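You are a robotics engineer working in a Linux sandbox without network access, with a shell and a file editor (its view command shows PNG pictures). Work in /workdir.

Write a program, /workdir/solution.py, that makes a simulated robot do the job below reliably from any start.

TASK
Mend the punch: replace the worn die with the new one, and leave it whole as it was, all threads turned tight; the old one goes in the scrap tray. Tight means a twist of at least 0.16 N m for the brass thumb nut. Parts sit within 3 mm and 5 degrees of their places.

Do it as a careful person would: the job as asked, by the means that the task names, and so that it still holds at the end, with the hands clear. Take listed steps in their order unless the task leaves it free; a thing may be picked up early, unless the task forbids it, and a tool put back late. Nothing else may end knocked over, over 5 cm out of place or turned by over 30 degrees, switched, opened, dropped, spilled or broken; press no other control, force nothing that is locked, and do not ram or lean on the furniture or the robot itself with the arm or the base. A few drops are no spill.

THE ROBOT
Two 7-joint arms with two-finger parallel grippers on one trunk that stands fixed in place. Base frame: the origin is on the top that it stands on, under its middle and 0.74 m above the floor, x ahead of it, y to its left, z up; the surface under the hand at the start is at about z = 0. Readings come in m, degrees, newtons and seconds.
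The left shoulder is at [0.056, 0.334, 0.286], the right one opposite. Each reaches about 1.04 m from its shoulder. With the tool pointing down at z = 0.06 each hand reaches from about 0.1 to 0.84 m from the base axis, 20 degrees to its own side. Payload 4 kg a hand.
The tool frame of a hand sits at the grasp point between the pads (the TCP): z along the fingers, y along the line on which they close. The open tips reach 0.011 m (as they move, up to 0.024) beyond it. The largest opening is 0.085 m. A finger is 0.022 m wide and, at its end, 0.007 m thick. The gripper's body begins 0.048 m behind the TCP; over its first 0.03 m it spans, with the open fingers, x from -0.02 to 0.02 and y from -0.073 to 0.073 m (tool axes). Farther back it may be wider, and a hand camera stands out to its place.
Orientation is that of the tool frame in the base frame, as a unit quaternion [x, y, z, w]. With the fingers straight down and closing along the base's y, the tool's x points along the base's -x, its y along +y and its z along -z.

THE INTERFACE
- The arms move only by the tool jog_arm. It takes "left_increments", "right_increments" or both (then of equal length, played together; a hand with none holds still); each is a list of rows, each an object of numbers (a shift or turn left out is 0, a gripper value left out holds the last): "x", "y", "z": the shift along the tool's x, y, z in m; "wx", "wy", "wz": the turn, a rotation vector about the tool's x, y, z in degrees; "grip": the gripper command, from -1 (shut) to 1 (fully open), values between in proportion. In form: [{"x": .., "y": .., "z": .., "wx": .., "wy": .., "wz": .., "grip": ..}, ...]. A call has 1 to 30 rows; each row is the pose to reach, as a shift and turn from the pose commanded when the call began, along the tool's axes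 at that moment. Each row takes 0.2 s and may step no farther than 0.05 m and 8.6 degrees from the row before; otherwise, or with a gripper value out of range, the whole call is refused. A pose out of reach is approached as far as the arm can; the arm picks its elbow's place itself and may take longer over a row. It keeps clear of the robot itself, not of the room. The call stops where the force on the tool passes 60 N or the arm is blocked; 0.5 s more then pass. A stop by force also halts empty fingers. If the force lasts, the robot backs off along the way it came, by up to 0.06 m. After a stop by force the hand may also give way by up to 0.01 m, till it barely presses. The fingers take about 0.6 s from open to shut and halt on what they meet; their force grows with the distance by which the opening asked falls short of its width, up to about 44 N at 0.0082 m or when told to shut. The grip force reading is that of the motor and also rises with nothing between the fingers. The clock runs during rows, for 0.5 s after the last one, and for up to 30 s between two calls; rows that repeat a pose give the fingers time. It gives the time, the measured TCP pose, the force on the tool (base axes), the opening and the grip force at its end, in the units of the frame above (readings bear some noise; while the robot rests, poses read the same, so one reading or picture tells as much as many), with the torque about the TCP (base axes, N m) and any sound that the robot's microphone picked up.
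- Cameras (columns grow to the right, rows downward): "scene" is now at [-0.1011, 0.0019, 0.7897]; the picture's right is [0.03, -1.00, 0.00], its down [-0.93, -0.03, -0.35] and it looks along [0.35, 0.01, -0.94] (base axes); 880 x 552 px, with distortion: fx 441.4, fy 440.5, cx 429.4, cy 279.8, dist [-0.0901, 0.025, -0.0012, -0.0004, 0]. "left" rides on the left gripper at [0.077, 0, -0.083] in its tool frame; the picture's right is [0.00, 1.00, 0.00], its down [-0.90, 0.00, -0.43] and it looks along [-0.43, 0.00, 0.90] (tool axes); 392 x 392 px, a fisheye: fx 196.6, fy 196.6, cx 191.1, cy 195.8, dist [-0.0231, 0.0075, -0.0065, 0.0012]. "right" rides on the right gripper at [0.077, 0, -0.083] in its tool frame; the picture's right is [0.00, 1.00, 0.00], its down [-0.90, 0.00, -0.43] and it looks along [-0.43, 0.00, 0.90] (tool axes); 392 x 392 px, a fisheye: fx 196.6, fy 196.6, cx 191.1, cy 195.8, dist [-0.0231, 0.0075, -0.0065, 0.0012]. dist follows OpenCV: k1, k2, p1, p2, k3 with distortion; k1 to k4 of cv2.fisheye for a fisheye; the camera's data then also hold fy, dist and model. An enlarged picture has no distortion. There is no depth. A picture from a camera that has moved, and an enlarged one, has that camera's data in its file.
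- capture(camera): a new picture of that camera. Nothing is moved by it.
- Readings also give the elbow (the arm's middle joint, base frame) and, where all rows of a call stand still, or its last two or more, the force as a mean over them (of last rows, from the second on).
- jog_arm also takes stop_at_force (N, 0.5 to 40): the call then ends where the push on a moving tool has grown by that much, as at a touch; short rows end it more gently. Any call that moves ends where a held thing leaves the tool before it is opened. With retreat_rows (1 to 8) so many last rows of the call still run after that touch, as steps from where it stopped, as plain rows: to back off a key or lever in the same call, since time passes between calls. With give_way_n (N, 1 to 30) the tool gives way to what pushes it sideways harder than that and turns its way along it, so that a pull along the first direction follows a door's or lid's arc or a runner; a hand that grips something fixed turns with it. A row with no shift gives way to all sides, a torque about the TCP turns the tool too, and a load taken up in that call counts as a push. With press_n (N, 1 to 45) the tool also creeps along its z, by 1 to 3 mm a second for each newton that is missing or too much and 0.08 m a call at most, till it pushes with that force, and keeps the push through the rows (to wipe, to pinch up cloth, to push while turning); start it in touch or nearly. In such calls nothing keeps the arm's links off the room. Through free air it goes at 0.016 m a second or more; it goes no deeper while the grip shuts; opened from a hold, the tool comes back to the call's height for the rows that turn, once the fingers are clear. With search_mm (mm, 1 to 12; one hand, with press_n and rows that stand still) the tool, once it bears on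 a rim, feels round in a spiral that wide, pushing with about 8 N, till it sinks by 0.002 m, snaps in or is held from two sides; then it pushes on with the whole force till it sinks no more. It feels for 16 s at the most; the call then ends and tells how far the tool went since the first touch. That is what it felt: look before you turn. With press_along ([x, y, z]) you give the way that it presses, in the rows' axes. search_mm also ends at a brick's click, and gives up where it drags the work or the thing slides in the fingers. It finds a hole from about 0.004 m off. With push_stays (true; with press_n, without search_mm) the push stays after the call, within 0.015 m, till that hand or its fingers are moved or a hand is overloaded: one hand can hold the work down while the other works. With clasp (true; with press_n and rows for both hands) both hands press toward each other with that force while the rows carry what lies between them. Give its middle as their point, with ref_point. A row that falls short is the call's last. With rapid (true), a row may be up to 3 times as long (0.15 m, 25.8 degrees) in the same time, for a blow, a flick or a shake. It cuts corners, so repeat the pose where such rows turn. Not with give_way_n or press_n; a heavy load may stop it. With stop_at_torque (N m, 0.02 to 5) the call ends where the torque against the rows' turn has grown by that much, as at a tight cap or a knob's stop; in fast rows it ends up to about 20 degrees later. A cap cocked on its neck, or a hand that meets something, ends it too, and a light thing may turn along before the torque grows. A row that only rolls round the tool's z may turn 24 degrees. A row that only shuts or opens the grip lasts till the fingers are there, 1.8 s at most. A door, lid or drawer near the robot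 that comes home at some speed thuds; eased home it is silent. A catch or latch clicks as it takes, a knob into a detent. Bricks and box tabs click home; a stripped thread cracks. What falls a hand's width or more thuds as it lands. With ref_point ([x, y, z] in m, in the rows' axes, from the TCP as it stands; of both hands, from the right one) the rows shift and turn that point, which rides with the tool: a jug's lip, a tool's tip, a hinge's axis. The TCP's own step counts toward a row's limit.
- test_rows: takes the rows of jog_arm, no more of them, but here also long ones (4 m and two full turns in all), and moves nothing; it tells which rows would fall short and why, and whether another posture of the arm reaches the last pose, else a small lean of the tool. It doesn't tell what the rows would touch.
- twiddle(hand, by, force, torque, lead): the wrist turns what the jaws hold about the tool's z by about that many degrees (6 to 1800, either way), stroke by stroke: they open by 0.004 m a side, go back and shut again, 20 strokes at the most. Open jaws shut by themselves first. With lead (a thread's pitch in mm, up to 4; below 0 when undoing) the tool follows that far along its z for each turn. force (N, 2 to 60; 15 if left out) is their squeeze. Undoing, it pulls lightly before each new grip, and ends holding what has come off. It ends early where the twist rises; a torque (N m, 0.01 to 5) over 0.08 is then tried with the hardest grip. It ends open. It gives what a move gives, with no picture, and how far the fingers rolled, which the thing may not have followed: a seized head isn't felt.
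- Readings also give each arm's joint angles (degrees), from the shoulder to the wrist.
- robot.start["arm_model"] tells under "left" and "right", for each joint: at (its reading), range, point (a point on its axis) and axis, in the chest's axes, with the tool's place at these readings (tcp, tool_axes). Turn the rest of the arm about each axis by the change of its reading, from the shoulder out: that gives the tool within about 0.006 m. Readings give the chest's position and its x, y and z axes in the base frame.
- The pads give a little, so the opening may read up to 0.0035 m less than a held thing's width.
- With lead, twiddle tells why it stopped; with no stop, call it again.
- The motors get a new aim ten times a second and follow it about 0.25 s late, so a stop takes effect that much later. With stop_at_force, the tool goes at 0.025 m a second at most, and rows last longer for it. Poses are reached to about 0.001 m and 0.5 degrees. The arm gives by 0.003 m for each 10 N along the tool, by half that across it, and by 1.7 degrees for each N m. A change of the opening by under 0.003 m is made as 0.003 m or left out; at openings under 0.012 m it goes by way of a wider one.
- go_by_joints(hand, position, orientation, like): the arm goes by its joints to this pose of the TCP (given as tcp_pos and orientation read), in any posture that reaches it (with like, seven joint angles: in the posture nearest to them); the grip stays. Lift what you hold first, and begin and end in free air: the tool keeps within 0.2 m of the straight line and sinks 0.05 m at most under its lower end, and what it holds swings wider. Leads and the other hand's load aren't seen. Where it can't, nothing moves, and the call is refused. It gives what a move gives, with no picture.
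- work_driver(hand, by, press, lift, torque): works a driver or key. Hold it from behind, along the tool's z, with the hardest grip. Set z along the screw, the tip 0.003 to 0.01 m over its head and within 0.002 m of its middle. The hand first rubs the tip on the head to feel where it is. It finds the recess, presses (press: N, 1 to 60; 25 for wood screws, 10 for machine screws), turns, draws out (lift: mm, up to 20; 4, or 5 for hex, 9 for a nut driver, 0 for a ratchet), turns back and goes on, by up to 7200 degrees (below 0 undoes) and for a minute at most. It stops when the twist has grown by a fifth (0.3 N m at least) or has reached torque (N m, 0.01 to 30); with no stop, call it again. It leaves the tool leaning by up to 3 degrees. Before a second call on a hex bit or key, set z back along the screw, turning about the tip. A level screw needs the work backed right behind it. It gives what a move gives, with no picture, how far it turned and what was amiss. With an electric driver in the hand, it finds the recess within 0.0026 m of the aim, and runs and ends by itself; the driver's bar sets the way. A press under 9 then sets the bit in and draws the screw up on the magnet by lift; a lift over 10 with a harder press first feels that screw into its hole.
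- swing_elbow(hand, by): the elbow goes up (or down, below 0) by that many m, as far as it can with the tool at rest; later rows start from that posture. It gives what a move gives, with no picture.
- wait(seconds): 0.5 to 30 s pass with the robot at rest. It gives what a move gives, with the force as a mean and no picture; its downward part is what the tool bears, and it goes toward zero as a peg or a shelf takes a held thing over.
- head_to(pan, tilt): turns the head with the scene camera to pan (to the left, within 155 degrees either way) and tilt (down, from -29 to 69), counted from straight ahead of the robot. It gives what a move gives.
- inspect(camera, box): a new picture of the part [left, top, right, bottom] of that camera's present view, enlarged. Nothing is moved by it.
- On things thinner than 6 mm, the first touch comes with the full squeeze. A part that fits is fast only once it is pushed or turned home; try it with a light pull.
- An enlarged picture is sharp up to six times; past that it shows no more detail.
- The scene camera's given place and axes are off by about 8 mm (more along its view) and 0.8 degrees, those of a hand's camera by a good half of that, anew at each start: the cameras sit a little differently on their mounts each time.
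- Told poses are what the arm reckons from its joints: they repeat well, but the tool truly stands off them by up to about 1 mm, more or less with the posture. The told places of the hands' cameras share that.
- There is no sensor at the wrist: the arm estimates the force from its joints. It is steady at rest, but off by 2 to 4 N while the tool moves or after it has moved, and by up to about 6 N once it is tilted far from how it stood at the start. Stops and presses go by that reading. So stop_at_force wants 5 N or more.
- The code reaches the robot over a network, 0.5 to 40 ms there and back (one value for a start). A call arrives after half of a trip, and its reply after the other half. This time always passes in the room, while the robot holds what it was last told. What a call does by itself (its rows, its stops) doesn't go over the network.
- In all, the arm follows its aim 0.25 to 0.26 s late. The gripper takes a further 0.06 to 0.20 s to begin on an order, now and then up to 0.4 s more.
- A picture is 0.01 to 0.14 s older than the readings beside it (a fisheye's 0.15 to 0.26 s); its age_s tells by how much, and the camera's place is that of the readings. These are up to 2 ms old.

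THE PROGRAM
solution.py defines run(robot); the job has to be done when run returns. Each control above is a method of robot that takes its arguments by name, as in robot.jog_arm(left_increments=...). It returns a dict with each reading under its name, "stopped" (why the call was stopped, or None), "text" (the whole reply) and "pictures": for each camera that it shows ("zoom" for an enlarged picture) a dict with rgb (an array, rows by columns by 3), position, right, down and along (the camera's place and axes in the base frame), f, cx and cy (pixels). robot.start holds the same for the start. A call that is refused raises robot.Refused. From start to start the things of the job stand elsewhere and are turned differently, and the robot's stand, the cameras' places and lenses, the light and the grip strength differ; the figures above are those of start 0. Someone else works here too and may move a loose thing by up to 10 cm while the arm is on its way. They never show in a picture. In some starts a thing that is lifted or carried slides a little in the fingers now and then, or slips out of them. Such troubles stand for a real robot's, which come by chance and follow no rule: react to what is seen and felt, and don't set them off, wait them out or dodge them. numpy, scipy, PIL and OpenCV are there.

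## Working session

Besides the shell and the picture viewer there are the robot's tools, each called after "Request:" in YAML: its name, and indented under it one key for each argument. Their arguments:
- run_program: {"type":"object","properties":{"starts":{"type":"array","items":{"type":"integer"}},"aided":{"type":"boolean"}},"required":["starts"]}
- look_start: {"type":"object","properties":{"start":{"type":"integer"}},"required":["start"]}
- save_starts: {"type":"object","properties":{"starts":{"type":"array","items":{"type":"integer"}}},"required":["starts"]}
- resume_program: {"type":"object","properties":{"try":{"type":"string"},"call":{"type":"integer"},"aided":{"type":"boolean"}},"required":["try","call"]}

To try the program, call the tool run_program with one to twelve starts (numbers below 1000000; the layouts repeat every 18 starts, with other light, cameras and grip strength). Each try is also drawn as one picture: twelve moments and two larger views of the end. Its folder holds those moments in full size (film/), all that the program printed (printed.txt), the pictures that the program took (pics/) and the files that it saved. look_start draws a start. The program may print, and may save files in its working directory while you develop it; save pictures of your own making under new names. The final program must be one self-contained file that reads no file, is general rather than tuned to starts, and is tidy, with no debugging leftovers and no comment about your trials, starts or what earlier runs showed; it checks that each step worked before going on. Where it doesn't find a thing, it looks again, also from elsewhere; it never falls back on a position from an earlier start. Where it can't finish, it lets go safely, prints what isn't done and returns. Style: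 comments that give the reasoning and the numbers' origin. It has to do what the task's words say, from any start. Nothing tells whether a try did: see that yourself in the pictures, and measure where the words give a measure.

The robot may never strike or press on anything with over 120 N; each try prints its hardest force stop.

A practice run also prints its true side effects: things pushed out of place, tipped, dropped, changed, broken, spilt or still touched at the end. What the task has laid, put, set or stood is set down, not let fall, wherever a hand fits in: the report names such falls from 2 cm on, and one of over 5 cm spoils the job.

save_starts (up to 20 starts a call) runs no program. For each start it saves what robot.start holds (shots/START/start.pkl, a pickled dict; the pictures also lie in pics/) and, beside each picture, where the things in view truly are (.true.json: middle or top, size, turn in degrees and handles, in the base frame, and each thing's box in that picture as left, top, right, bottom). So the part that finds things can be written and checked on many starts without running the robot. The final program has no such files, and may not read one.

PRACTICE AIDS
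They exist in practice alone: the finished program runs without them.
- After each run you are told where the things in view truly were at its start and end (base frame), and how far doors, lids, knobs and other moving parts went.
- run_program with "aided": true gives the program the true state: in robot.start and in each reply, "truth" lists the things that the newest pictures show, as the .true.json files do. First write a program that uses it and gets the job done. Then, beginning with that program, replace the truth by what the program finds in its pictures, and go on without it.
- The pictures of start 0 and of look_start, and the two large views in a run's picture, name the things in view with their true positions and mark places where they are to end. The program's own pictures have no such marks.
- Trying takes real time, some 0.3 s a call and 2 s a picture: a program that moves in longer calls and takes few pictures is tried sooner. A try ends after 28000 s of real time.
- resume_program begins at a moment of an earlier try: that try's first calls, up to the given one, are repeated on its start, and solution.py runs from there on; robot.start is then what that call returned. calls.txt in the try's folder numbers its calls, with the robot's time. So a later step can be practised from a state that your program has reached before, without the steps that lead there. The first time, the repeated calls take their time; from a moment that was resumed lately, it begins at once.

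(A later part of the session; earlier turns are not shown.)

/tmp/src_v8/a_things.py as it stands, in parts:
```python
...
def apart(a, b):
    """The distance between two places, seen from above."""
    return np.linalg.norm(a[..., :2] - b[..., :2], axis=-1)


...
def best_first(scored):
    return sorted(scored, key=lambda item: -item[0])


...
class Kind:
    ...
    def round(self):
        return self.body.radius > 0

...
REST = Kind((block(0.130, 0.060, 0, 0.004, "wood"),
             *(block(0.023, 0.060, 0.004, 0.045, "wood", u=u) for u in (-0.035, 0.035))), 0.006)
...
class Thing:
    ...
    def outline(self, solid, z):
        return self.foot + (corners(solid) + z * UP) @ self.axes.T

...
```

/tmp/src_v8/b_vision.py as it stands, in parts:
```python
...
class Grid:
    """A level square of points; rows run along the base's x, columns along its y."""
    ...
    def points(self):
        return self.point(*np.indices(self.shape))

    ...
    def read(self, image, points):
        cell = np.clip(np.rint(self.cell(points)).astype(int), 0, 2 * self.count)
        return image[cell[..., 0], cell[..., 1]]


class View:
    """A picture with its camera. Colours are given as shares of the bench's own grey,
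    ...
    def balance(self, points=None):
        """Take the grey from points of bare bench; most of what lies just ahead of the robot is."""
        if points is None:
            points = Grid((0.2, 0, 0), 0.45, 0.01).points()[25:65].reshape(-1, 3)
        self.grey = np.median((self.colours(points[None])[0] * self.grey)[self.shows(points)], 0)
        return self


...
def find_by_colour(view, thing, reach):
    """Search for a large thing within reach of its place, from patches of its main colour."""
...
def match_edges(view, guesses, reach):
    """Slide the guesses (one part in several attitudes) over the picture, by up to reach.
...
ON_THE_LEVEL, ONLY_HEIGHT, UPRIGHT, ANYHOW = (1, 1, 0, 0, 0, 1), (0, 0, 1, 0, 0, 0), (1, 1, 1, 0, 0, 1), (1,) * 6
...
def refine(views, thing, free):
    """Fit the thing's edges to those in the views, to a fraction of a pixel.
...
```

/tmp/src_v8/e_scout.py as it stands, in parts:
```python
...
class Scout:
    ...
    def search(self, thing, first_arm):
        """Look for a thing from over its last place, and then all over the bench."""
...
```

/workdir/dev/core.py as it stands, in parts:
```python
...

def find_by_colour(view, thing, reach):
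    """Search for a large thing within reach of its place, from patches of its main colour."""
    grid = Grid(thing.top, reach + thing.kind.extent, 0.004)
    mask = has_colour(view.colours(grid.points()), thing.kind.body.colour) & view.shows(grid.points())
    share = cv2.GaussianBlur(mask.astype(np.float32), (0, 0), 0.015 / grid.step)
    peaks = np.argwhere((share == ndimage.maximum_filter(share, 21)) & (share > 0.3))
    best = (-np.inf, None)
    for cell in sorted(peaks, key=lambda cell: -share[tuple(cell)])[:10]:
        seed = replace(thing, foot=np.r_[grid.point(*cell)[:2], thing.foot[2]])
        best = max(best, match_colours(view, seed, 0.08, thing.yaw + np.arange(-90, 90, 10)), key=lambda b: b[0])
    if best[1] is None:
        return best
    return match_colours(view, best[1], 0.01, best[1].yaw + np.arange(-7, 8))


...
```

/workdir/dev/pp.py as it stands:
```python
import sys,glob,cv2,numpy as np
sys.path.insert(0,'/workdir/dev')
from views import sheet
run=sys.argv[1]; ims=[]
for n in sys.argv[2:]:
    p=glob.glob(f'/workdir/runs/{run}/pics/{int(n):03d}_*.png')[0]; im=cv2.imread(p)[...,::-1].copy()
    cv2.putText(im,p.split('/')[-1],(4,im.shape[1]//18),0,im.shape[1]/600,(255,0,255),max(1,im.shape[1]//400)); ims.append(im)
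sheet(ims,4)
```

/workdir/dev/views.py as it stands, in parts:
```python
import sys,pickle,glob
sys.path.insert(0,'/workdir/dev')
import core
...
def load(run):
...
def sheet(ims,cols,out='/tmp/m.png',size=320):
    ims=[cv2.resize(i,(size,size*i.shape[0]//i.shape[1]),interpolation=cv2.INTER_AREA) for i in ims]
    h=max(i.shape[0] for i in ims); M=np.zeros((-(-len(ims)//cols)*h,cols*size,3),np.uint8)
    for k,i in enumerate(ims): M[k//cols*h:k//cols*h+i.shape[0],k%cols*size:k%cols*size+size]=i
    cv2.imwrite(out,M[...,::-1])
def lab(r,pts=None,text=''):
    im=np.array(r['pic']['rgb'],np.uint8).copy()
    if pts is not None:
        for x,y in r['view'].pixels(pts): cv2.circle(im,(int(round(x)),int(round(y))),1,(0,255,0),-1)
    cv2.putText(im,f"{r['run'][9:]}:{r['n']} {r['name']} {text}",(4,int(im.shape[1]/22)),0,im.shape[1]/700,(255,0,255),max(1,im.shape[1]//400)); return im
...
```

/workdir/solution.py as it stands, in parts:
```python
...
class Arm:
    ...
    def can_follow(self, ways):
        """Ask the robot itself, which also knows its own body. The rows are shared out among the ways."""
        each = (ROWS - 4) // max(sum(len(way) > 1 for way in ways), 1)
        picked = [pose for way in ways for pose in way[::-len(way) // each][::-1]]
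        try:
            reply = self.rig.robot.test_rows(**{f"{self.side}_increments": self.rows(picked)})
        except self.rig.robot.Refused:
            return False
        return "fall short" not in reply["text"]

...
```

```bash
cd /workdir; cmp solution.py /tmp/solution_027.py && echo same; cat runs/027_start130/printed.txt; ls runs/027_start130/pics | grep png | tr '\n' ' '; echo; awk '{printf "%s:%s:%s ", $1,$2,$4}' runs/027_start130/calls.txt | sed 's/jog_arm/j/g; s/test_rows/t/g; s/wait/w/g; s/inspect/I/g; s/capture/C/g' | cut -c1-3800
```

```text
same
the holder plate finds no footing; trying again
000_left.png 000_right.png 000_scene.png 013_scene.png 019_right.png 024_zoom.png 029_zoom.png 034_zoom.png 040_zoom.png 045_zoom.png 050_right.png 053_zoom.png 058_zoom.png 063_zoom.png 068_right.png 073_right.png 077_right.png 085_zoom.png 129_zoom.png 135_zoom.png 175_zoom.png 181_zoom.png 199_zoom.png 203_right.png 206_zoom.png 210_zoom.png 214_zoom.png 219_right.png 223_right.png 226_zoom.png 230_zoom.png 234_zoom.png 239_right.png 241_zoom.png 247_zoom.png 251_zoom.png 267_right.png 270_zoom.png 274_zoom.png 278_zoom.png 284_zoom.png 294_zoom.png 299_zoom.png 310_zoom.png 315_zoom.png 326_zoom.png 331_zoom.png 339_right.png 346_zoom.png 351_zoom.png 358_zoom.png 364_zoom.png 369_zoom.png 377_zoom.png 383_zoom.png 388_zoom.png 395_zoom.png 401_zoom.png 407_zoom.png 414_zoom.png 420_zoom.png 425_zoom.png 434_zoom.png 440_zoom.png 445_zoom.png 453_zoom.png 489_zoom.png 494_zoom.png 501_zoom.png 536_zoom.png 
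1:1.9:t 2:6.7:j 3:11.4:j 4:11.5:t 5:16.4:j 6:21.1:j 7:23.4:swing_elbow 8:24.9:head_to 9:25.9:w 10:25.9:C 11:27.7:t 12:31.6:j 13:35.3:j 14:36.3:w 15:36.3:C 16:36.4:t 17:39.1:j 18:40.1:w 19:40.2:I 20:40.5:t 21:44.2:j 22:45.2:w 23:45.2:I 24:45.4:t 25:49.8:j 26:50.8:w 27:50.8:I 28:51.0:t 29:55.7:j 30:58.1:swing_elbow 31:59.1:w 32:59.1:I 33:59.3:t 34:61.2:j 35:62.2:w 36:62.2:I 37:63.8:t 38:67.2:j 39:68.2:w 40:68.2:C 41:73.5:w 42:73.5:I 43:73.8:t 44:78.8:j 45:79.8:w 46:79.8:I 47:80.1:t 48:85.3:j 49:86.3:w 50:86.3:I 51:88.7:t 52:90.5:j 53:91.5:w 54:91.5:C 55:91.7:t 56:94.7:j 57:95.7:w 58:95.7:C 59:95.9:t 60:98.7:j 61:99.7:w 62:99.7:C 63:100.7:t 64:101.8:j 65:106.0:j 66:109.9:j 67:110.9:w 68:110.9:I 69:111.9:j 70:113.6:j 71:115.2:j 72:118.3:j 73:123.0:j 74:126.0:j 75:130.3:j 76:133.3:j 77:137.6:j 78:140.6:j 79:145.0:j 80:148.1:j 81:152.4:j 82:155.4:j 83:159.7:j 84:162.7:j 85:167.2:j 86:170.2:j 87:174.5:j 88:177.6:j 89:181.8:j 90:184.9:j 91:189.3:j 92:192.3:j 93:197.7:j 94:200.7:j 95:201.8:j 96:202.9:j 97:206.6:j 98:209.5:j 99:210.6:j 100:211.9:j 101:212.9:w 102:212.9:I 103:213.5:t 104:214.2:j 105:218.6:j 106:219.6:w 107:219.6:I 108:220.6:j 109:222.3:j 110:223.9:j 111:227.1:j 112:231.3:j 113:234.5:j 114:239.0:j 115:242.0:j 116:246.3:j 117:249.4:j 118:254.1:j 119:257.1:j 120:261.8:j 121:264.9:j 122:269.4:j 123:272.4:j 124:276.9:j 125:280.0:j 126:284.7:j 127:287.7:j 128:292.0:j 129:295.1:j 130:299.5:j 131:302.6:j 132:307.1:j 133:310.2:j 134:311.3:j 135:312.4:j 136:317.1:j 137:320.0:j 138:321.1:j 139:322.2:j 140:323.2:w 141:323.2:I 142:323.7:t 143:324.8:j 144:327.6:j 145:328.6:w 146:328.6:I 147:329.7:j 148:331.4:j 149:333.0:j 150:334.9:j 151:339.1:j 152:343.0:j 153:344.1:j 154:345.2:j 155:345.9:j 156:346.1:t 157:348.7:j 158:350.5:j 159:351.5:j 160:352.4:j 161:353.5:j 162:354.5:w 163:354.5:I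 164:354.6:t 165:356.6:j 166:357.6:w 167:357.7:C 168:370.3:w 169:370.3:I 170:373.4:t 171:375.8:j 172:376.8:w 173:376.8:I 174:380.1:t 175:385.7:j 176:386.7:w 177:386.7:I 178:392.0:t 179:394.8:j 180:395.8:w 181:395.8:C 182:407.6:t 183:410.1:j 184:411.1:w 185:411.2:C 186:423.8:w 187:423.8:I 188:426.8:t 189:432.4:j 190:433.4:w 191:433.4:I 192:436.4:t 193:441.8:j 194:442.9:w 195:442.9:I 196:448.2:t 197:451.2:j 198:452.2:w 199:452.2:C 200:464.8:w 201:464.8:I 202:469.2:t 203:472.9:j 204:476.5:j 205:477.5:w 206:477.5:I 207:481.8:t 208:486.8:j 209:487.8:w 210:487.8:I 211:494.0:t 212:494.7:j 213:498.9:j 214:499.8:j 215:501.5:j 216:502.6:j 217:506.2:j 218:511.9:j 219:515.9:j 220:517.0:j 221:518.1:j 222:518.2:t 223:521.0:j 224:522.0:w 225:522.0:C 226:533.6:w 227:533.6:I 228:537.7:t 229:542.7:j 230:543.7:w 231:543.7:I 232:547.7:t 233:553.7:j 234:554.7:w 235:554.7:I 236:561.2:t 237:562.3:j 238:567.2:j 239:568.3:w 240:568.3:I 241:569.2:j 242:570.9:j 243:572.5:j 244:575.3:j 245:578.9:j 246:581.8:j 247:582.7:j 248:583.8:j 249:584.8:w 250:584.8:I 251:585.4:t 252:586.1:j 253:589.5:j 254:590.5:w 255:590.5:I 256:591.5:j 257:593.2:j 258:594.6:j 259:597.3:j 260:602.3:j 261:605.3:j 262:606.4:j 263:607.5:j 264:608.5:w 265:608.5:I 266:609.0:t 267:609.9:j 268:613.1:j 269:614.1:w 270:614.1:I 271:615.1:j 272:616.8:j 273:618.2:j 274:621.2:j 275:627.1:j 276:630.0:j 277:630.9:j 278:632.0:j 279:633.0:w 280:633.0:I 281:633.4:t 282:634.3:j 283:638.1:j 284:639.1:w 285:639.1:I 286:640.1:j 287:641.8:j 288:643.4:j 289:644.7:j 290:644.8:t 291:650.0:j 292:651.0:w 293:651.1:C 294:655.2:j 295:657.9:j 296:659.0:j 297:660.1:j 298:661.2:w 299:661.2:I 300:661.5:t 301:662.2:j 302:665.0:j 303:666.0:w 304:666.0:I 305:666.9:j 306:668.6:j 307:669.5:j 308:671.1:j 309:675.3:j 310:676.3:w 311:676.3:I 312:677.1:j 313:679.0:j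 314:679.9:j 315:681.0:j 316:682.0:w 317:682.0:I 318:682.4:t 319:683.3:j 320:687.1:j 321:688.1:w 322:688.1:I 323:689.1:j 324:690.9:j 325:692.5:j 326:694.0:j 327:700.1:j 328:701.1:w 329:701.1:
```

View /workdir/runs/027_start130/film.png

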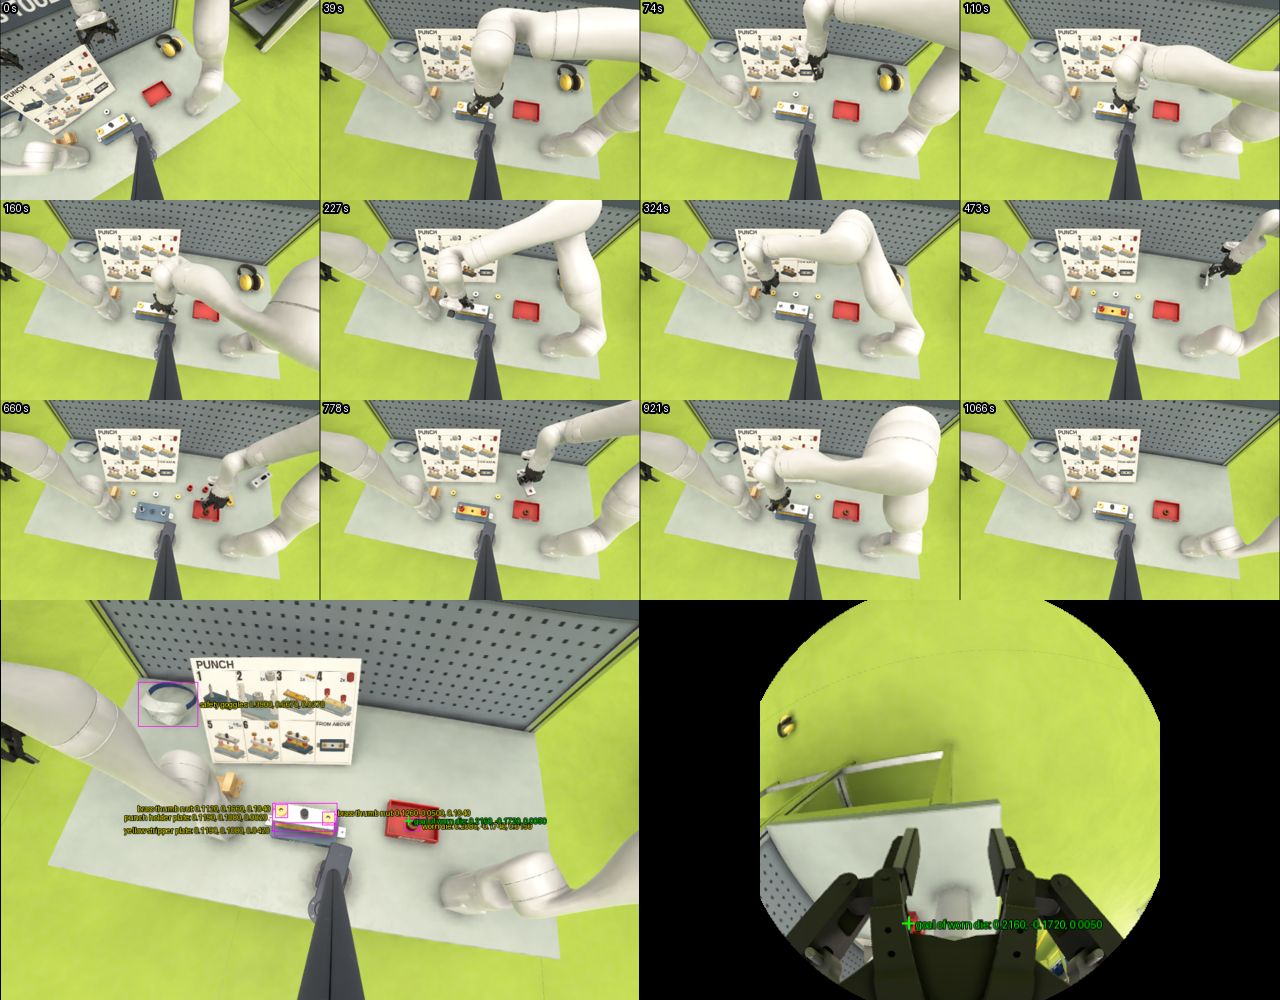

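```bash
cd /workdir && python3 - <<'E'
import sys; sys.path.insert(0,'dev')
from views import *
import json
ims=[]
for n in ('068','073','077'):
    ims.append(cv2.imread(f'runs/027_start130/pics/{n}_right.png')[...,::-1].copy()); print(json.load(open(f'runs/027_start130/pics/{n}_right.json')))
s=cv2.imread('runs/027_start130/pics/013_scene.png')[...,::-1]
ims.append(s[120:420,170:470].copy())
import glob
for f in sorted(glob.glob('runs/025_start112/pics/0[67]*_right.png'))[:1]: ims.append(cv2.imread(f)[...,::-1].copy()); print(f)
s=cv2.imread(sorted(glob.glob('runs/025_start112/pics/*_scene.png'))[1])[...,::-1]; ims.append(s[120:420,170:470].copy())
sheet(ims,3,size=430)
E
```

```text
{'position': [0.122, 0.108, 0.3036], 'right': [0.6417, 0.767, -0.0012], 'down': [0.6926, -0.5787, 0.4308], 'along': [0.3297, -0.2772, -0.9025], 'f': 196.6, 'cx': 191.1, 'cy': 195.8, 'fy': 196.6, 'dist': [-0.0231, 0.0075, -0.0065, 0.0012], 'model': 'fisheye', 'age_s': 0.219}
{'position': [-0.0488, 0.11, 0.3031], 'right': [-0.3461, 0.9382, 0.0046], 'down': [0.8464, 0.3102, 0.4328], 'along': [0.4046, 0.1537, -0.9015], 'f': 196.6, 'cx': 191.1, 'cy': 195.8, 'fy': 196.6, 'dist': [-0.0231, 0.0075, -0.0065, 0.0012], 'model': 'fisheye', 'age_s': 0.217}
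{'position': [0.122, -0.0589, 0.3037], 'right': [-0.1753, 0.9845, -0.0028], 'down': [0.8893, 0.1595, 0.4286], 'along': [0.4224, 0.0725, -0.9035], 'f': 196.6, 'cx': 191.1, 'cy': 195.8, 'fy': 196.6, 'dist': [-0.0231, 0.0075, -0.0065, 0.0012], 'model': 'fisheye', 'age_s': 0.234}
runs/025_start112/pics/066_right.png
```

View /tmp/m.png

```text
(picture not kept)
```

```bash
cd /workdir && cat src/d_room.py
```

```text
# ------------------------------------------------------------------------- the room

HEADROOM = 0.018        # in passing: for a part that slides down in the fingers, and for cut corners
OVER_BENCH = 0.038      # no loose thing, wherever it has been moved, is taller than 32 mm
OVER_CLUTTER = 0.12     # where the bench is hidden, or other things lie on it


class Room:
    """What stands on the bench, and the ways for a hand through it."""

    def __init__(self, rig):
        self.things = [Thing("mast", MAST, np.zeros(3)), Thing("mast's foot", MAST_FOOT, np.zeros(3))]
        self.things += [Thing("pedestal", PEDESTAL, arm.shoulder * (1, 1, 0)) for arm in rig.arms]
        self.wall = self.base = self.rest = self.tray = None
        self.seats = {}     # each part as it belongs in the punch
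        self.used = []      # where parts have been put down; if that did not help, another place may
        self.grid = Grid((0.2, 0, 0), 0.9, 0.003)
        # Maps of the distance to anything but bare bench, to clutter, and to the bench's edge.
        self.room_around = self.to_clutter = self.to_edge = None

    def note(self, thing):
        self.things = [other for other in self.things if other.name != thing.name] + [thing]
        return thing

    def block_off(self, place):
        """Keep away from a place where something was felt."""
        self.things.append(Thing("something", Kind((pin(0.06, 0, 0.035),)), place * (1, 1, 0)))

    def chart(self, view, punch):
        """Map the bare bench: smooth grey in large pieces round the punch. The wall stands where it ends."""
        grid, points = self.grid, self.grid.points()
        hidden = np.any([draw(view, grid, thing) for thing in self.things if thing.kind is LEAFLET], 0)
        plain = plain_cells(view, grid) & view.shows(points) & ~hidden
        pieces, count = ndimage.label(~grown(~plain, 0.012, grid))
        near = np.bincount(pieces[apart(points, punch.foot) < 0.47], minlength=count + 1) * grid.step ** 2
        bare = grown((pieces > 0) & (near[pieces] > 0.004), 0.012, grid) & (apart(points, punch.foot) < 0.7)
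        if not bare.any():
            raise Trouble("no bare bench is in view")
        # The punch is bolted down square to the bench.
        along = (points - punch.foot) @ punch.axes[:, :2]
        low, high = np.percentile(along[bare], (0.3, 99.7), axis=0)
        self.to_edge = np.minimum(along - low, high - along).min(-1)
        self.wall = self.note(Thing("wall", WALL, punch.at(v=high[1]), punch.yaw))
        known = np.any([thing.beside(thing.kind.body, points) < 0.1 for thing in self.others(self.wall)], 0)
        self.room_around = ndimage.distance_transform_edt(bare) * grid.step
        self.to_clutter = ndimage.distance_transform_edt(bare | known | (self.to_edge < 0.02)) * grid.step

    def others(self, part):
        return [thing for thing in self.things if not (part and thing.name == part.name)]

    def height_near(self, points, reach, part):
        """The top of whatever a fallen part could lie on, within reach of each point."""
        return np.max([np.where(thing.beside(solid, points) < reach, thing.foot[2] + solid.high, 0)
                       for thing in self.others(part) if thing.kind.height < LOW for solid in thing.kind.solids], 0)

    def stand_for(self, part):
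        """What a part waits on: the holder cannot stand on its punch, the others stand on the bench (None)."""
        return self.rest if part.kind is HOLDER else None

    def on_punch(self, part):
        """Whether a part stands in its seat, or over it on the posts."""
        return apart(part.foot, self.seats[part].foot) < 0.006 and part.foot[2] > 0.01

    def gaps(self, poses, balls, things):
        """The least gap between the balls and each of the things, at each pose."""
        points = placed(balls, poses) - balls[:, 3:] * UP
        return np.stack([np.min([np.maximum(thing.beside(solid, points) - balls[:, 3] - thing.kind.margin,
                                            points[..., 2] - thing.foot[2] - solid.high).min(-1)
                                 for solid in thing.kind.solids], 0) for thing in things], -1)

    def cost(self, arm, poses, balls, part=None, lift=0.0):
        """How ill each pose suits the arm, which also has to rise from it by lift."""
        cost = np.maximum(arm.strain(poses), arm.strain(raised(poses, lift)))
        points, radii = placed(balls, poses), balls[:, 3]
        cost[(points[..., 2] - 1.2 * radii).min(-1) < 0] = np.inf        # the bench
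        # What looks like clutter may be only a shadow, or bench that the head did not see.
        to_clutter = np.maximum(self.grid.read(self.to_clutter, points), points[..., 2] - OVER_CLUTTER + 0.04)
        cost += 10 * lack((to_clutter - radii).min(-1), 0.04)
        near = np.isfinite(cost)
        gaps = self.gaps(poses[near], balls, self.others(part))
        # As a last resort the hand may use up the margin round a low thing: it feels its way there.
        spare = np.array([thing.kind.margin * (thing.kind.height < LOW) for thing in self.others(part)])
        crowding = 3 * lack(gaps, 0.03).sum(-1) + 20 * (gaps.min(-1) < -0.0005)
        cost[near] += np.where((gaps + spare).min(-1) > -0.0005, crowding, np.inf)
        return cost

    def rise_to_clear(self, poses, balls, part):
        """How far the balls have to rise from each pose to pass well over what is under them."""
        points = placed(balls, poses) - balls[:, 3:] * UP
        floor = np.where(self.grid.read(self.to_clutter, points) < balls[:, 3] + 0.02, OVER_CLUTTER, OVER_BENCH)
        for thing in self.others(part):
            for solid in thing.kind.solids if thing.kind.height < TALL else ():
                over = thing.beside(solid, points) < balls[:, 3] + thing.kind.margin + HEADROOM / 2
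                floor = np.where(over, np.maximum(floor, thing.foot[2] + solid.high + HEADROOM), floor)
        return np.maximum((floor - points[..., 2]).max(-1), 0)

    def clear_of(self, pose, hold):
        """The pose over this one at which the held part is free of its place."""
        return raised(pose, min(self.rise_to_clear(pose, hold.balls, hold.part), 0.13))

    def edge_cost(self, points):
        """A part that gets away near the bench's edge ends on the floor."""
        return lack(self.grid.read(self.to_edge, points), 0.25)

    def bench_places(self, part, lying=False):
        """Free places for a part, as rows of x, y, z, yaw and cost: near by, with room around."""
        feet = self.grid.points()[::6, ::6][self.room_around[::6, ::6] > 0.02]
        feet = feet[apart(feet, part.foot) < 0.55]
        yaws = (0,) if part.kind.round and not lying else np.arange(0, 360, 30)
        places = np.array([(*foot, yaw, 0) for foot in feet for yaw in yaws]).reshape(-1, 5)
        balls = np.pad(np.unique(cloud(part.kind)[:, :2], axis=0), ((0, 0), (0, 2)))
        points = placed(balls, places)
        # The bare patch already stops about 10 mm short of things, at their shadows.
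        room = self.grid.read(np.minimum(self.room_around + 0.01, self.to_clutter - 0.02), points).min(-1)
        places, room = places[room > 0.012], room[room > 0.012]
        room = np.minimum(room, self.gaps(raised(places, -1), balls, self.others(part)).min(-1))
        places[:, 4] = 4 * apart(places, part.foot) + 4 * lack(room, 0.06) + 10 * self.edge_cost(places)
        places[:, 4] += 3 * sum(lack(apart(places, place), 0.1) for place in self.used)
        return places[room > 0.012]

    def route(self, arm, start, goal, opening, hold=None):
        """Poses, one a row, that take the hand from start to goal: round the shoulder, bowed
        out where need be, and no higher than it has to go. None if there is no such way."""
        part = hold and hold.part
        balls = np.vstack([hand_balls(opening)] + ([hold.balls] if hold else []))
        tall = [thing for thing in self.things if thing.kind.height >= TALL]
        ends = np.array([start, goal])
        rolls = arm.roll(ends)
        if abs(rolls[0]) > 140 and np.allclose(start, arm.pose):
            # Near half a turn only the joint tells which way round it is; the left one is mirrored.
            joint = arm.read("joint angles")[6] * np.sign(-arm.shoulder[1])
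            rolls[0] = joint + wrap(rolls[0] - joint)
        # A hand that starts too near something, or at the end of its reach, may still leave.
        least_gap = np.minimum(self.gaps(ends, balls, tall).min(0) - 0.001, 0)
        least_reach = min(arm.spare_reach(start) - 0.001, 0.008)
        t, bows = np.linspace(0, 1, 31)[:, None], np.linspace(-1, 1, 27) * max(0.18, apart(start, goal) / 3)
        bearing = np.interp(t, (0, 1), heading(ends[:, :3] - arm.shoulder))
        arc = arm.shoulder + np.interp(t, (0, 1), apart(ends, arm.shoulder))[..., None] * toward(bearing)
        ways = []
        for turning in ((0, 1), (0, 0.5), (0.5, 1)):        # the part of the way on which the hand turns
            lattice = np.zeros((len(t), len(bows), 5))
            lattice[..., :3] = arc + bows[:, None] * toward(heading(goal - start) + 90)
            lattice[..., 3], lattice[..., 4] = bearing + np.interp(t, turning, rolls), np.interp(t, turning, ends[:, 4])
            # It climbs 1.5 m for each m; a turn counts as the way that its camera goes.
            climb = 1.5 * (apart(start, goal) + 0.1 * np.radians(np.ptp(rolls)))
            lattice[..., 2] = np.maximum(start[2] - climb * t, goal[2] - climb * (1 - t)).clip(ends[:, 2].min())
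            lattice[..., 2] += np.maximum(self.rise_to_clear(lattice, balls, part), arm.rise_to_reach(lattice))
            gaps = self.gaps(lattice, balls, tall)
            costs = 6 * lattice[..., 2] + lack(gaps, 0.05).sum(-1) + arm.cramp(lattice) / 3
            costs += 2 * self.edge_cost(lattice) if hold else 0
            costs[(gaps < least_gap).any(-1) | (arm.spare_reach(lattice) < least_reach)] = np.inf
            cost, track = cheapest_track(costs)
            way = lattice[np.arange(len(t)), track]
            way[:, 2] = (way[:, 2] - climb * np.abs(t - t.T)).max(1)
            if arm.spare_reach(way).min() >= least_reach:
                ways.append((cost - 3 * np.ptp(turning), way))
        ways = cheapest_first(ways)
        if not ways:
            return None
        way, step = ways[0][1], 0.025 if hold else 0.04     # with a part, at half the speed allowed
        return np.vstack([paced(stretch, step) for stretch in ([start, way[0]], way, [way[-1], goal])])


def cheapest_track(costs, swerve=0.3):
    """The cheapest way down a table of costs, from the middle column back to it and by at
    most one column a row. Returns its cost and its columns."""
    columns, middle = np.arange(costs.shape[1]), costs.shape[1] // 2
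    totals = [np.where(columns == middle, 0, np.inf)]
    for row in costs[1:]:
        totals.append(row + np.minimum(totals[-1], ndimage.minimum_filter1d(totals[-1], 3) + swerve))
    track = [middle]
    for total in totals[-2::-1]:
        aside = np.abs(columns - track[-1])
        track.append(np.where(aside <= 1, total + aside * swerve, np.inf).argmin())
    return totals[-1][middle], track[::-1]


def paced(way, step):
    """The way in rows of at most step. The last is repeated, so that the arm,
    which follows a row late, does not cut the corner that comes next."""
    way = np.array(way)
    way[:, 3] = np.unwrap(way[:, 3], period=360)
    change = np.diff(way, axis=0)
    rows = np.maximum(np.linalg.norm(change[:, :3], axis=1) / step, np.abs(change[:, 3:]).sum(1) / ROW_TURN)
    rows = np.r_[0, np.cumsum(rows)]
    if rows[-1] < 0.001:
        return way[-1:]
    stops = np.r_[np.linspace(0, rows[-1], int(rows[-1]) + 2)[1:], rows[-1]]
    return np.column_stack([np.interp(stops, rows, column) for column in way.T])


class Pilot:
    """Takes the hands through the room."""

    def __init__(self, rig, room):
        self.rig, self.room = rig, room

    def travel(self, arm, goal):
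        """Go to a pose by a clear way, checking the hold and the elbow after each call."""
        way = self.room.route(arm, arm.pose, goal, arm.opening, arm.hold)
        if way is None:
            raise NoWay(f"there is no clear way for the {arm.side} hand")
        arm.parked = False
        for piece in np.array_split(way, len(way) // ROWS + 1):
            arrived = arm.follow(piece)
            arm.check_hold()
            arm.raise_elbow()
            if not arrived:
                raise NoWay(f"the {arm.side} hand was stopped on its way")

    def costs(self, arm, poses):
        """The poses' costs for the hand as it is now."""
        return self.room.cost(arm, poses, hand_balls(arm.opening), arm.hold and arm.hold.part)

    def travel_to_best(self, arm, poses, costs):
        """Go to the cheapest of the poses that the hand can get to."""
        ranked = [pose for _, pose in cheapest_first(zip(costs, poses))]
        for pose in ranked[:4] + ranked[4:40:4]:
            way = self.room.route(arm, arm.pose, pose, arm.opening, arm.hold)
            if way is not None and arm.can_follow([way]):
                return self.travel(arm, pose)
        raise NoWay(f"the {arm.side} hand cannot get where it is needed")

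    def park(self, arm):
        """Swing an arm away from the other, well over the bench."""
        if arm.parked:
            return
        outward = np.arange(-75, 91, 15)
        bearings = outward * np.sign(arm.shoulder[1])
        poses = poses_for(arm.shoulder * (1, 1, 0) + 0.38 * toward(bearings), 0.25 * UP, bearings, 0)
        costs = self.costs(arm, poses) - outward / 30
        self.travel_to_best(arm, poses, costs)
        with suppress(NoWay):
            if arm.twisted:     # unwinding swings the hand by up to 0.2 m: go over the leaflet, and off the wall
                to_wall = self.room.wall.beside(WALL.body, poses)
                self.travel_to_best(arm, raised(poses, 0.1), np.where(to_wall > 0.3, costs, np.inf))
                arm.unwind()
        arm.parked = True

    def back_off(self, arm):
        """Free a hand that is cornered: a step to where it has more room, and if it is empty, a fresh start."""
        poses = arm.pose + np.pad(0.05 * toward(np.arange(0, 360, 45)), ((0, 0), (0, 2)))
        with suppress(NoWay):
            self.travel_to_best(arm, poses, self.costs(arm, poses))
        with suppress(NoWay):
            if not arm.hold:
                self.park(arm)

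    def make_room_for(self, arm):
        for other in self.rig.arms:
            if other is not arm:
                self.park(other)

    def go_and_see(self, arm, point, height, back, roll=None):
        """Bring the camera over a point: the TCP at that height, and back from the point by that much."""
        yaws, leans = np.array(list(product(np.arange(0, 360, 10), (0, 15, 25)))).T
        poses = np.column_stack([(point - back * toward(yaws))[:, :2], np.full(len(yaws), height), yaws, leans])
        # A roll that is asked for counts for much; else the hand would rather stay as it is.
        roll, leeway = (arm.roll(arm.pose), 200) if roll is None else (roll, 15)
        costs = self.costs(arm, poses) + leans / 5 + np.abs(arm.roll(poses) - roll) / leeway
        if np.isfinite(costs).any():
            self.make_room_for(arm)
        self.travel_to_best(arm, poses, costs)
```

```bash
cd /workdir && export OMP_NUM_THREADS=1 && cat > /tmp/r1.py <<'E'
import sys; sys.path.insert(0,'/workdir/dev')
from views import *
import json
def pv(f):
    p=json.load(open(f.replace('.png','.json'))); p['rgb']=cv2.imread(f)[...,::-1].copy(); return View(p,())
for n,pt in (('068',(0.119,0.108)),('073',(-0.051,0.108)),('077',(0.119,-0.062))):
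    v=pv(f'runs/027_start130/pics/{n}_right.png'); v.balance(Grid((0.22,-0.03,0),0.04,0.01).points().reshape(-1,3))
    s,t=find_by_colour(v,Thing('rest',REST,np.r_[pt,0],-83),0.25)
    print(n,round(s,2),t and (t.foot,t.yaw, refine([v],t,ON_THE_LEVEL)[0]))
v=pv('runs/027_start130/pics/013_scene.png').balance(); print(v.grey)
s,t=find_by_colour(v,Thing('rest',REST,np.r_[.119,.108,0],-83),0.35); print(s,t.foot,t.yaw)
import collections
R=collections.defaultdict(list)
for f in sorted(glob.glob('/workdir/runs/0*/views.pkl')):
    run=f.split('/')[-2]
    if run<'016': continue
    for r in load(run):
        if r['f']=='find_by_colour' and r['kind'] in('REST','TRAY'):
            v=r['view']; s,t=find_by_colour(v,r['thing'],*r['args'])
            if t is None: print(run,r['n'],r['kind'],'none'); continue
            met,t2=refine([v],t,ON_THE_LEVEL)
            m=max([0]+[x for x,_ in match_edges(v,[t2],0.003)])
            R[r['kind'],r['pic'].get('model')].append((s,met,m,apart(t.foot,r['thing'].foot),1000*apart(t.foot,t2.foot),t2.yaw-t.yaw))
for k,v in R.items():
    print(k,len(v)); print(np.percentile(np.array(v),[0,5,25,50,75,100],axis=0).round(2))
E
time python3 /tmp/r1.py
```

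```text
068 0.22 (array([0.169, 0.396, 0.   ]), np.int64(-87), np.float64(0.25316942290090505))
073 -0.39 (array([0.263, 0.388, 0.   ]), np.int64(-141), np.float64(0.4708145295154984))
077 0.31 (array([ 0.505, -0.464,  0.   ]), np.int64(-40), np.float64(0.5214657647235103))
[239.7017 236.5112 212.0479]
-0.17805672 [0.177 0.354 0.   ] -126
016_start15 42 TRAY none
016_start15 48 TRAY none
016_start15 51 TRAY none
018_start33 41 TRAY none
018_start33 44 TRAY none
018_start33 47 TRAY none
022_start87 44 TRAY none
024_start105 44 TRAY none
024_start105 47 TRAY none
024_start105 50 TRAY none
('REST', 'radial') 136
[[ 0.14  0.25  0.    0.28  0.18 -1.64]
 [ 0.24  0.34  0.23  0.28  0.58 -1.27]
 [ 0.45  0.69  0.57  0.28  1.12 -0.3 ]
 [ 0.7   0.77  0.74  0.28  1.7   0.38]
 [ 0.76  0.81  0.79  0.29  2.94  1.35]
 [ 0.86  0.88  0.82  0.29  6.3   6.23]]
('TRAY', 'radial') 68
[[-0.46  0.03  0.    0.17  0.4  -5.4 ]
 [ 0.23  0.28  0.18  0.19  1.05 -2.73]
 [ 0.73  0.51  0.66  0.29  2.24 -1.26]
 [ 0.77  0.58  0.69  0.3   2.95  0.32]
 [ 0.81  0.62  0.71  0.3   3.68  1.35]
 [ 0.91  0.71  0.75  0.71  5.83  3.68]]
('REST', 'fisheye') 76
[[-0.08  0.    0.    0.    0.   -6.37]
 [ 0.04  0.19  0.    0.    0.24 -1.29]
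 [ 0.78  0.71  0.76  0.    0.55 -0.77]
 [ 0.82  0.74  0.78  0.    0.98 -0.09]
 [ 0.83  0.76  0.79  0.01  1.5   0.7 ]
 [ 0.86  0.8   0.83  0.35  7.12  7.29]]
('TRAY', 'fisheye') 78
[[ 0.07  0.15  0.    0.    0.08 -3.25]
 [ 0.63  0.29  0.    0.    0.37 -1.67]
 [ 0.87  0.39  0.73  0.    0.98 -0.4 ]
 [ 0.89  0.43  0.85  0.    1.34  0.69]
 [ 0.89  0.47  0.86  0.01  2.02  1.32]
 [ 1.    0.87  0.89  0.37  9.48  3.14]]
real	1m4.606s
user	1m0.445s
sys	0m2.008s
```

```bash
cd /workdir && export OMP_NUM_THREADS=1 && cat > /tmp/r2.py <<'E'
import sys; sys.path.insert(0,'/workdir/dev')
from views import *
import re,ast
out=[];true=[]
for f in sorted(glob.glob('/workdir/runs/0*/views.pkl')):
    run=f.split('/')[-2]
    if run<'016': continue
    m=re.search(r"\('rest', (\[[^\]]*\])",open(f.replace('views.pkl','log.txt')).read())
    if not m: continue
    rest=np.array(ast.literal_eval(m.group(1))); done=set()
    for r in load(run):
        if r['pic'].get('model')!='fisheye' or r['n'] in done: continue
        done.add(r['n']); v=r['view']; pt=v.eye*(1,1,0)
        s,t=find_by_colour(v,Thing('rest',REST,pt,-90),0.1)
        if t is None: continue
        e=max([0]+[x for x,_ in match_edges(v,[t],0.004)])
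        r['name']=''
        (true if apart(t.foot,rest)<0.06 else out).append((s,e,apart(t.foot,pt),lab(r,t.outline(REST.body,0),'%.2f %.2f'%(s,e))))
print(len(out),len(true))
print('true near',np.percentile([x[:2] for x in true if x[2]<0.05],[0,5,50,100],axis=0).T.round(2))
print('true far',np.percentile([x[:2] for x in true if x[2]>0.05],[0,5,50,100],axis=0).T.round(2))
out=best_first(out); print([tuple(round(float(y),2) for y in x[:3]) for x in out[:14]])
sheet([x[3] for x in out[:8]],4)
E
time python3 /tmp/r2.py; ls runs/027_start131/pics | grep png | tail -32 | tr '\n' ' '
```

```text
340 259
true near [[-0.43 -0.37  0.82  0.86]
 [ 0.    0.33  0.78  0.83]]
true far [[-0.42 -0.09  0.53  0.85]
 [ 0.    0.    0.66  0.85]]
[(0.37, 0.0, 0.05), (0.32, 0.0, 0.04), (0.31, 0.0, 0.03), (0.31, 0.0, 0.03), (0.31, 0.0, 0.04), (0.25, 0.55, 0.09), (0.2, 0.0, 0.2), (0.16, 0.0, 0.02), (0.16, 0.0, 0.2), (0.14, 0.24, 0.22), (0.13, 0.0, 0.24), (0.11, 0.0, 0.29), (0.09, 0.27, 0.03), (0.09, 0.0, 0.18)]
325_left.png 327_zoom.png 331_zoom.png 335_zoom.png 341_zoom.png 348_zoom.png 354_zoom.png 359_zoom.png 367_zoom.png 373_zoom.png 378_zoom.png 387_zoom.png 392_zoom.png 397_zoom.png 410_left.png 412_zoom.png 416_zoom.png 420_zoom.png 426_zoom.png 433_zoom.png 438_zoom.png 443_zoom.png 456_left.png 458_zoom.png 462_zoom.png 466_zoom.png 471_zoom.png 479_zoom.png 515_zoom.png 520_zoom.png 527_zoom.png 560_zoom.png 
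real	0m57.716s
user	0m55.891s
sys	0m1.357s
```

View /tmp/m.png

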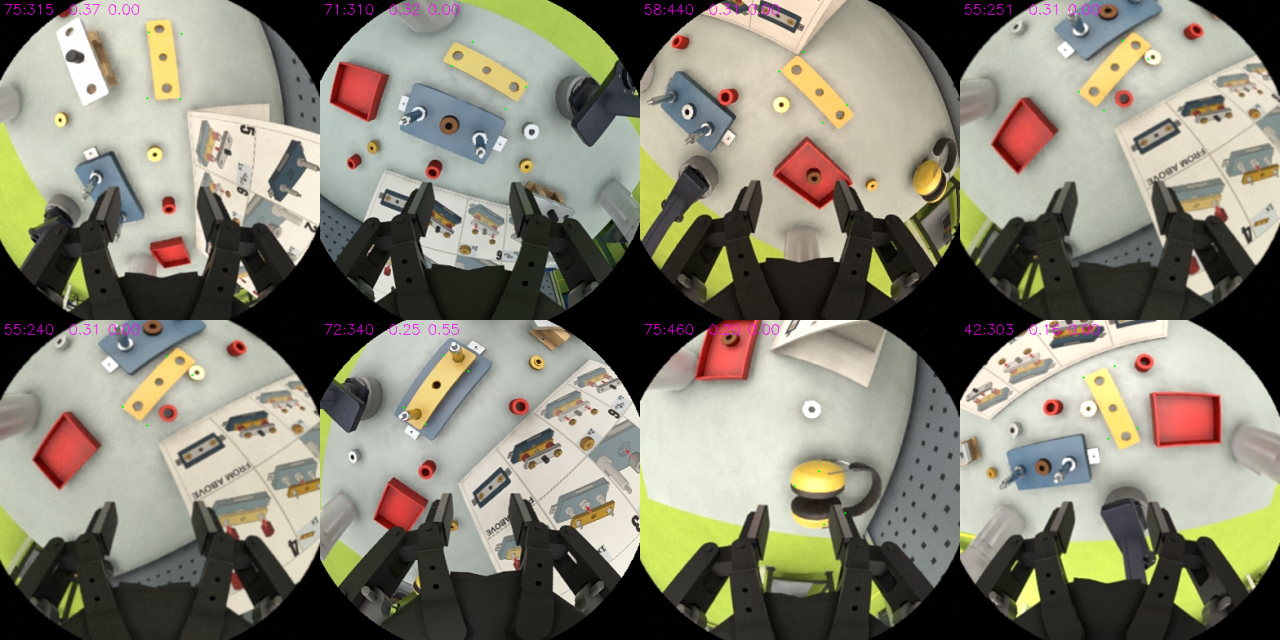

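```bash
cd /workdir && export OMP_NUM_THREADS=1 && cat > /tmp/r3.py <<'E'
import sys; sys.path.insert(0,'/workdir/dev')
from views import *
s=cv2.imread('/workdir/runs/027_start130/pics/013_scene.png')[...,::-1]
print(s[250,298:338:3])
rows=[];greys=[];keep=[]
for f in sorted(glob.glob('/workdir/runs/0*/views.pkl')):
    run=f.split('/')[-2]
    if run<'016': continue
    for r in load(run):
        if r['f']=='find_by_colour' and r['kind']=='REST' and r['pic'].get('model')=='fisheye':
            v=r['view']; s,t=find_by_colour(v,r['thing'],0.25)
            if t is None or apart(t.foot,r['thing'].foot)>0.05: continue
            row=[]; greys.append(v.grey); rgb=v.rgb.copy(); g=v.grey.copy()
            for level in (None,225,240,250):
                k=1 if level is None else level/g.max()
                v.rgb=np.minimum(rgb*k,255).astype(np.float32); v.grey=g*k
                s2,t2=find_by_colour(v,r['thing'],0.1)
                row+=[s2,max([0]+[x for x,_ in match_edges(v,[t2],0.004)]) if t2 else -1,1000*apart(t2.foot,t.foot) if t2 else 99]
            rows.append(row); break
print(np.percentile(greys,[0,50,90,100],axis=0).round()); print(np.percentile(rows,[0,10,50,100],axis=0).round(2))
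import json
G=[]
for f in glob.glob('/workdir/runs/0*/pics/0[01][1-9]_scene.png')+glob.glob('/workdir/runs/0*/pics/010_scene.png'):
    p=json.load(open(f.replace('.png','.json'))); p['rgb']=cv2.imread(f)[...,::-1].copy(); G.append(View(p,()).balance().grey.max())
print(len(G),np.percentile(G,[0,10,50,90,97,100]))
E
python3 /tmp/r3.py; python3 dev/pp.py 027_start131 378 387 392 397 426 433 438 443 471 479 515 527
```

```text
[[197 183 156]
 [254 215 152]
 [255 211 144]
 [255 238 171]
 [255 255 194]
 [255 255 197]
 [255 255 197]
 [228 191 127]
 [199 156  97]
 [196 152  93]
 [231 180 117]
 [252 201 137]
 [217 203 171]
 [222 222 198]]
[[151. 156. 142.]
 [182. 189. 177.]
 [205. 214. 202.]
 [228. 237. 225.]]
[[  0.58   0.72   0.     0.1    0.63   0.    -0.06   0.     0.    -0.18   0.     0.  ]
 [  0.78   0.75   0.     0.44   0.72   0.     0.07   0.64   0.     0.     0.16   0.  ]
 [  0.82   0.78   0.     0.74   0.76   0.     0.46   0.74   0.     0.22   0.72   0.  ]
 [  0.86   0.83   0.     0.86   0.81   2.     0.85   0.8  247.62   0.85   0.78 340.59]]
114 [135.4149 158.098  184.2415 211.7989 226.576  239.7017]
```

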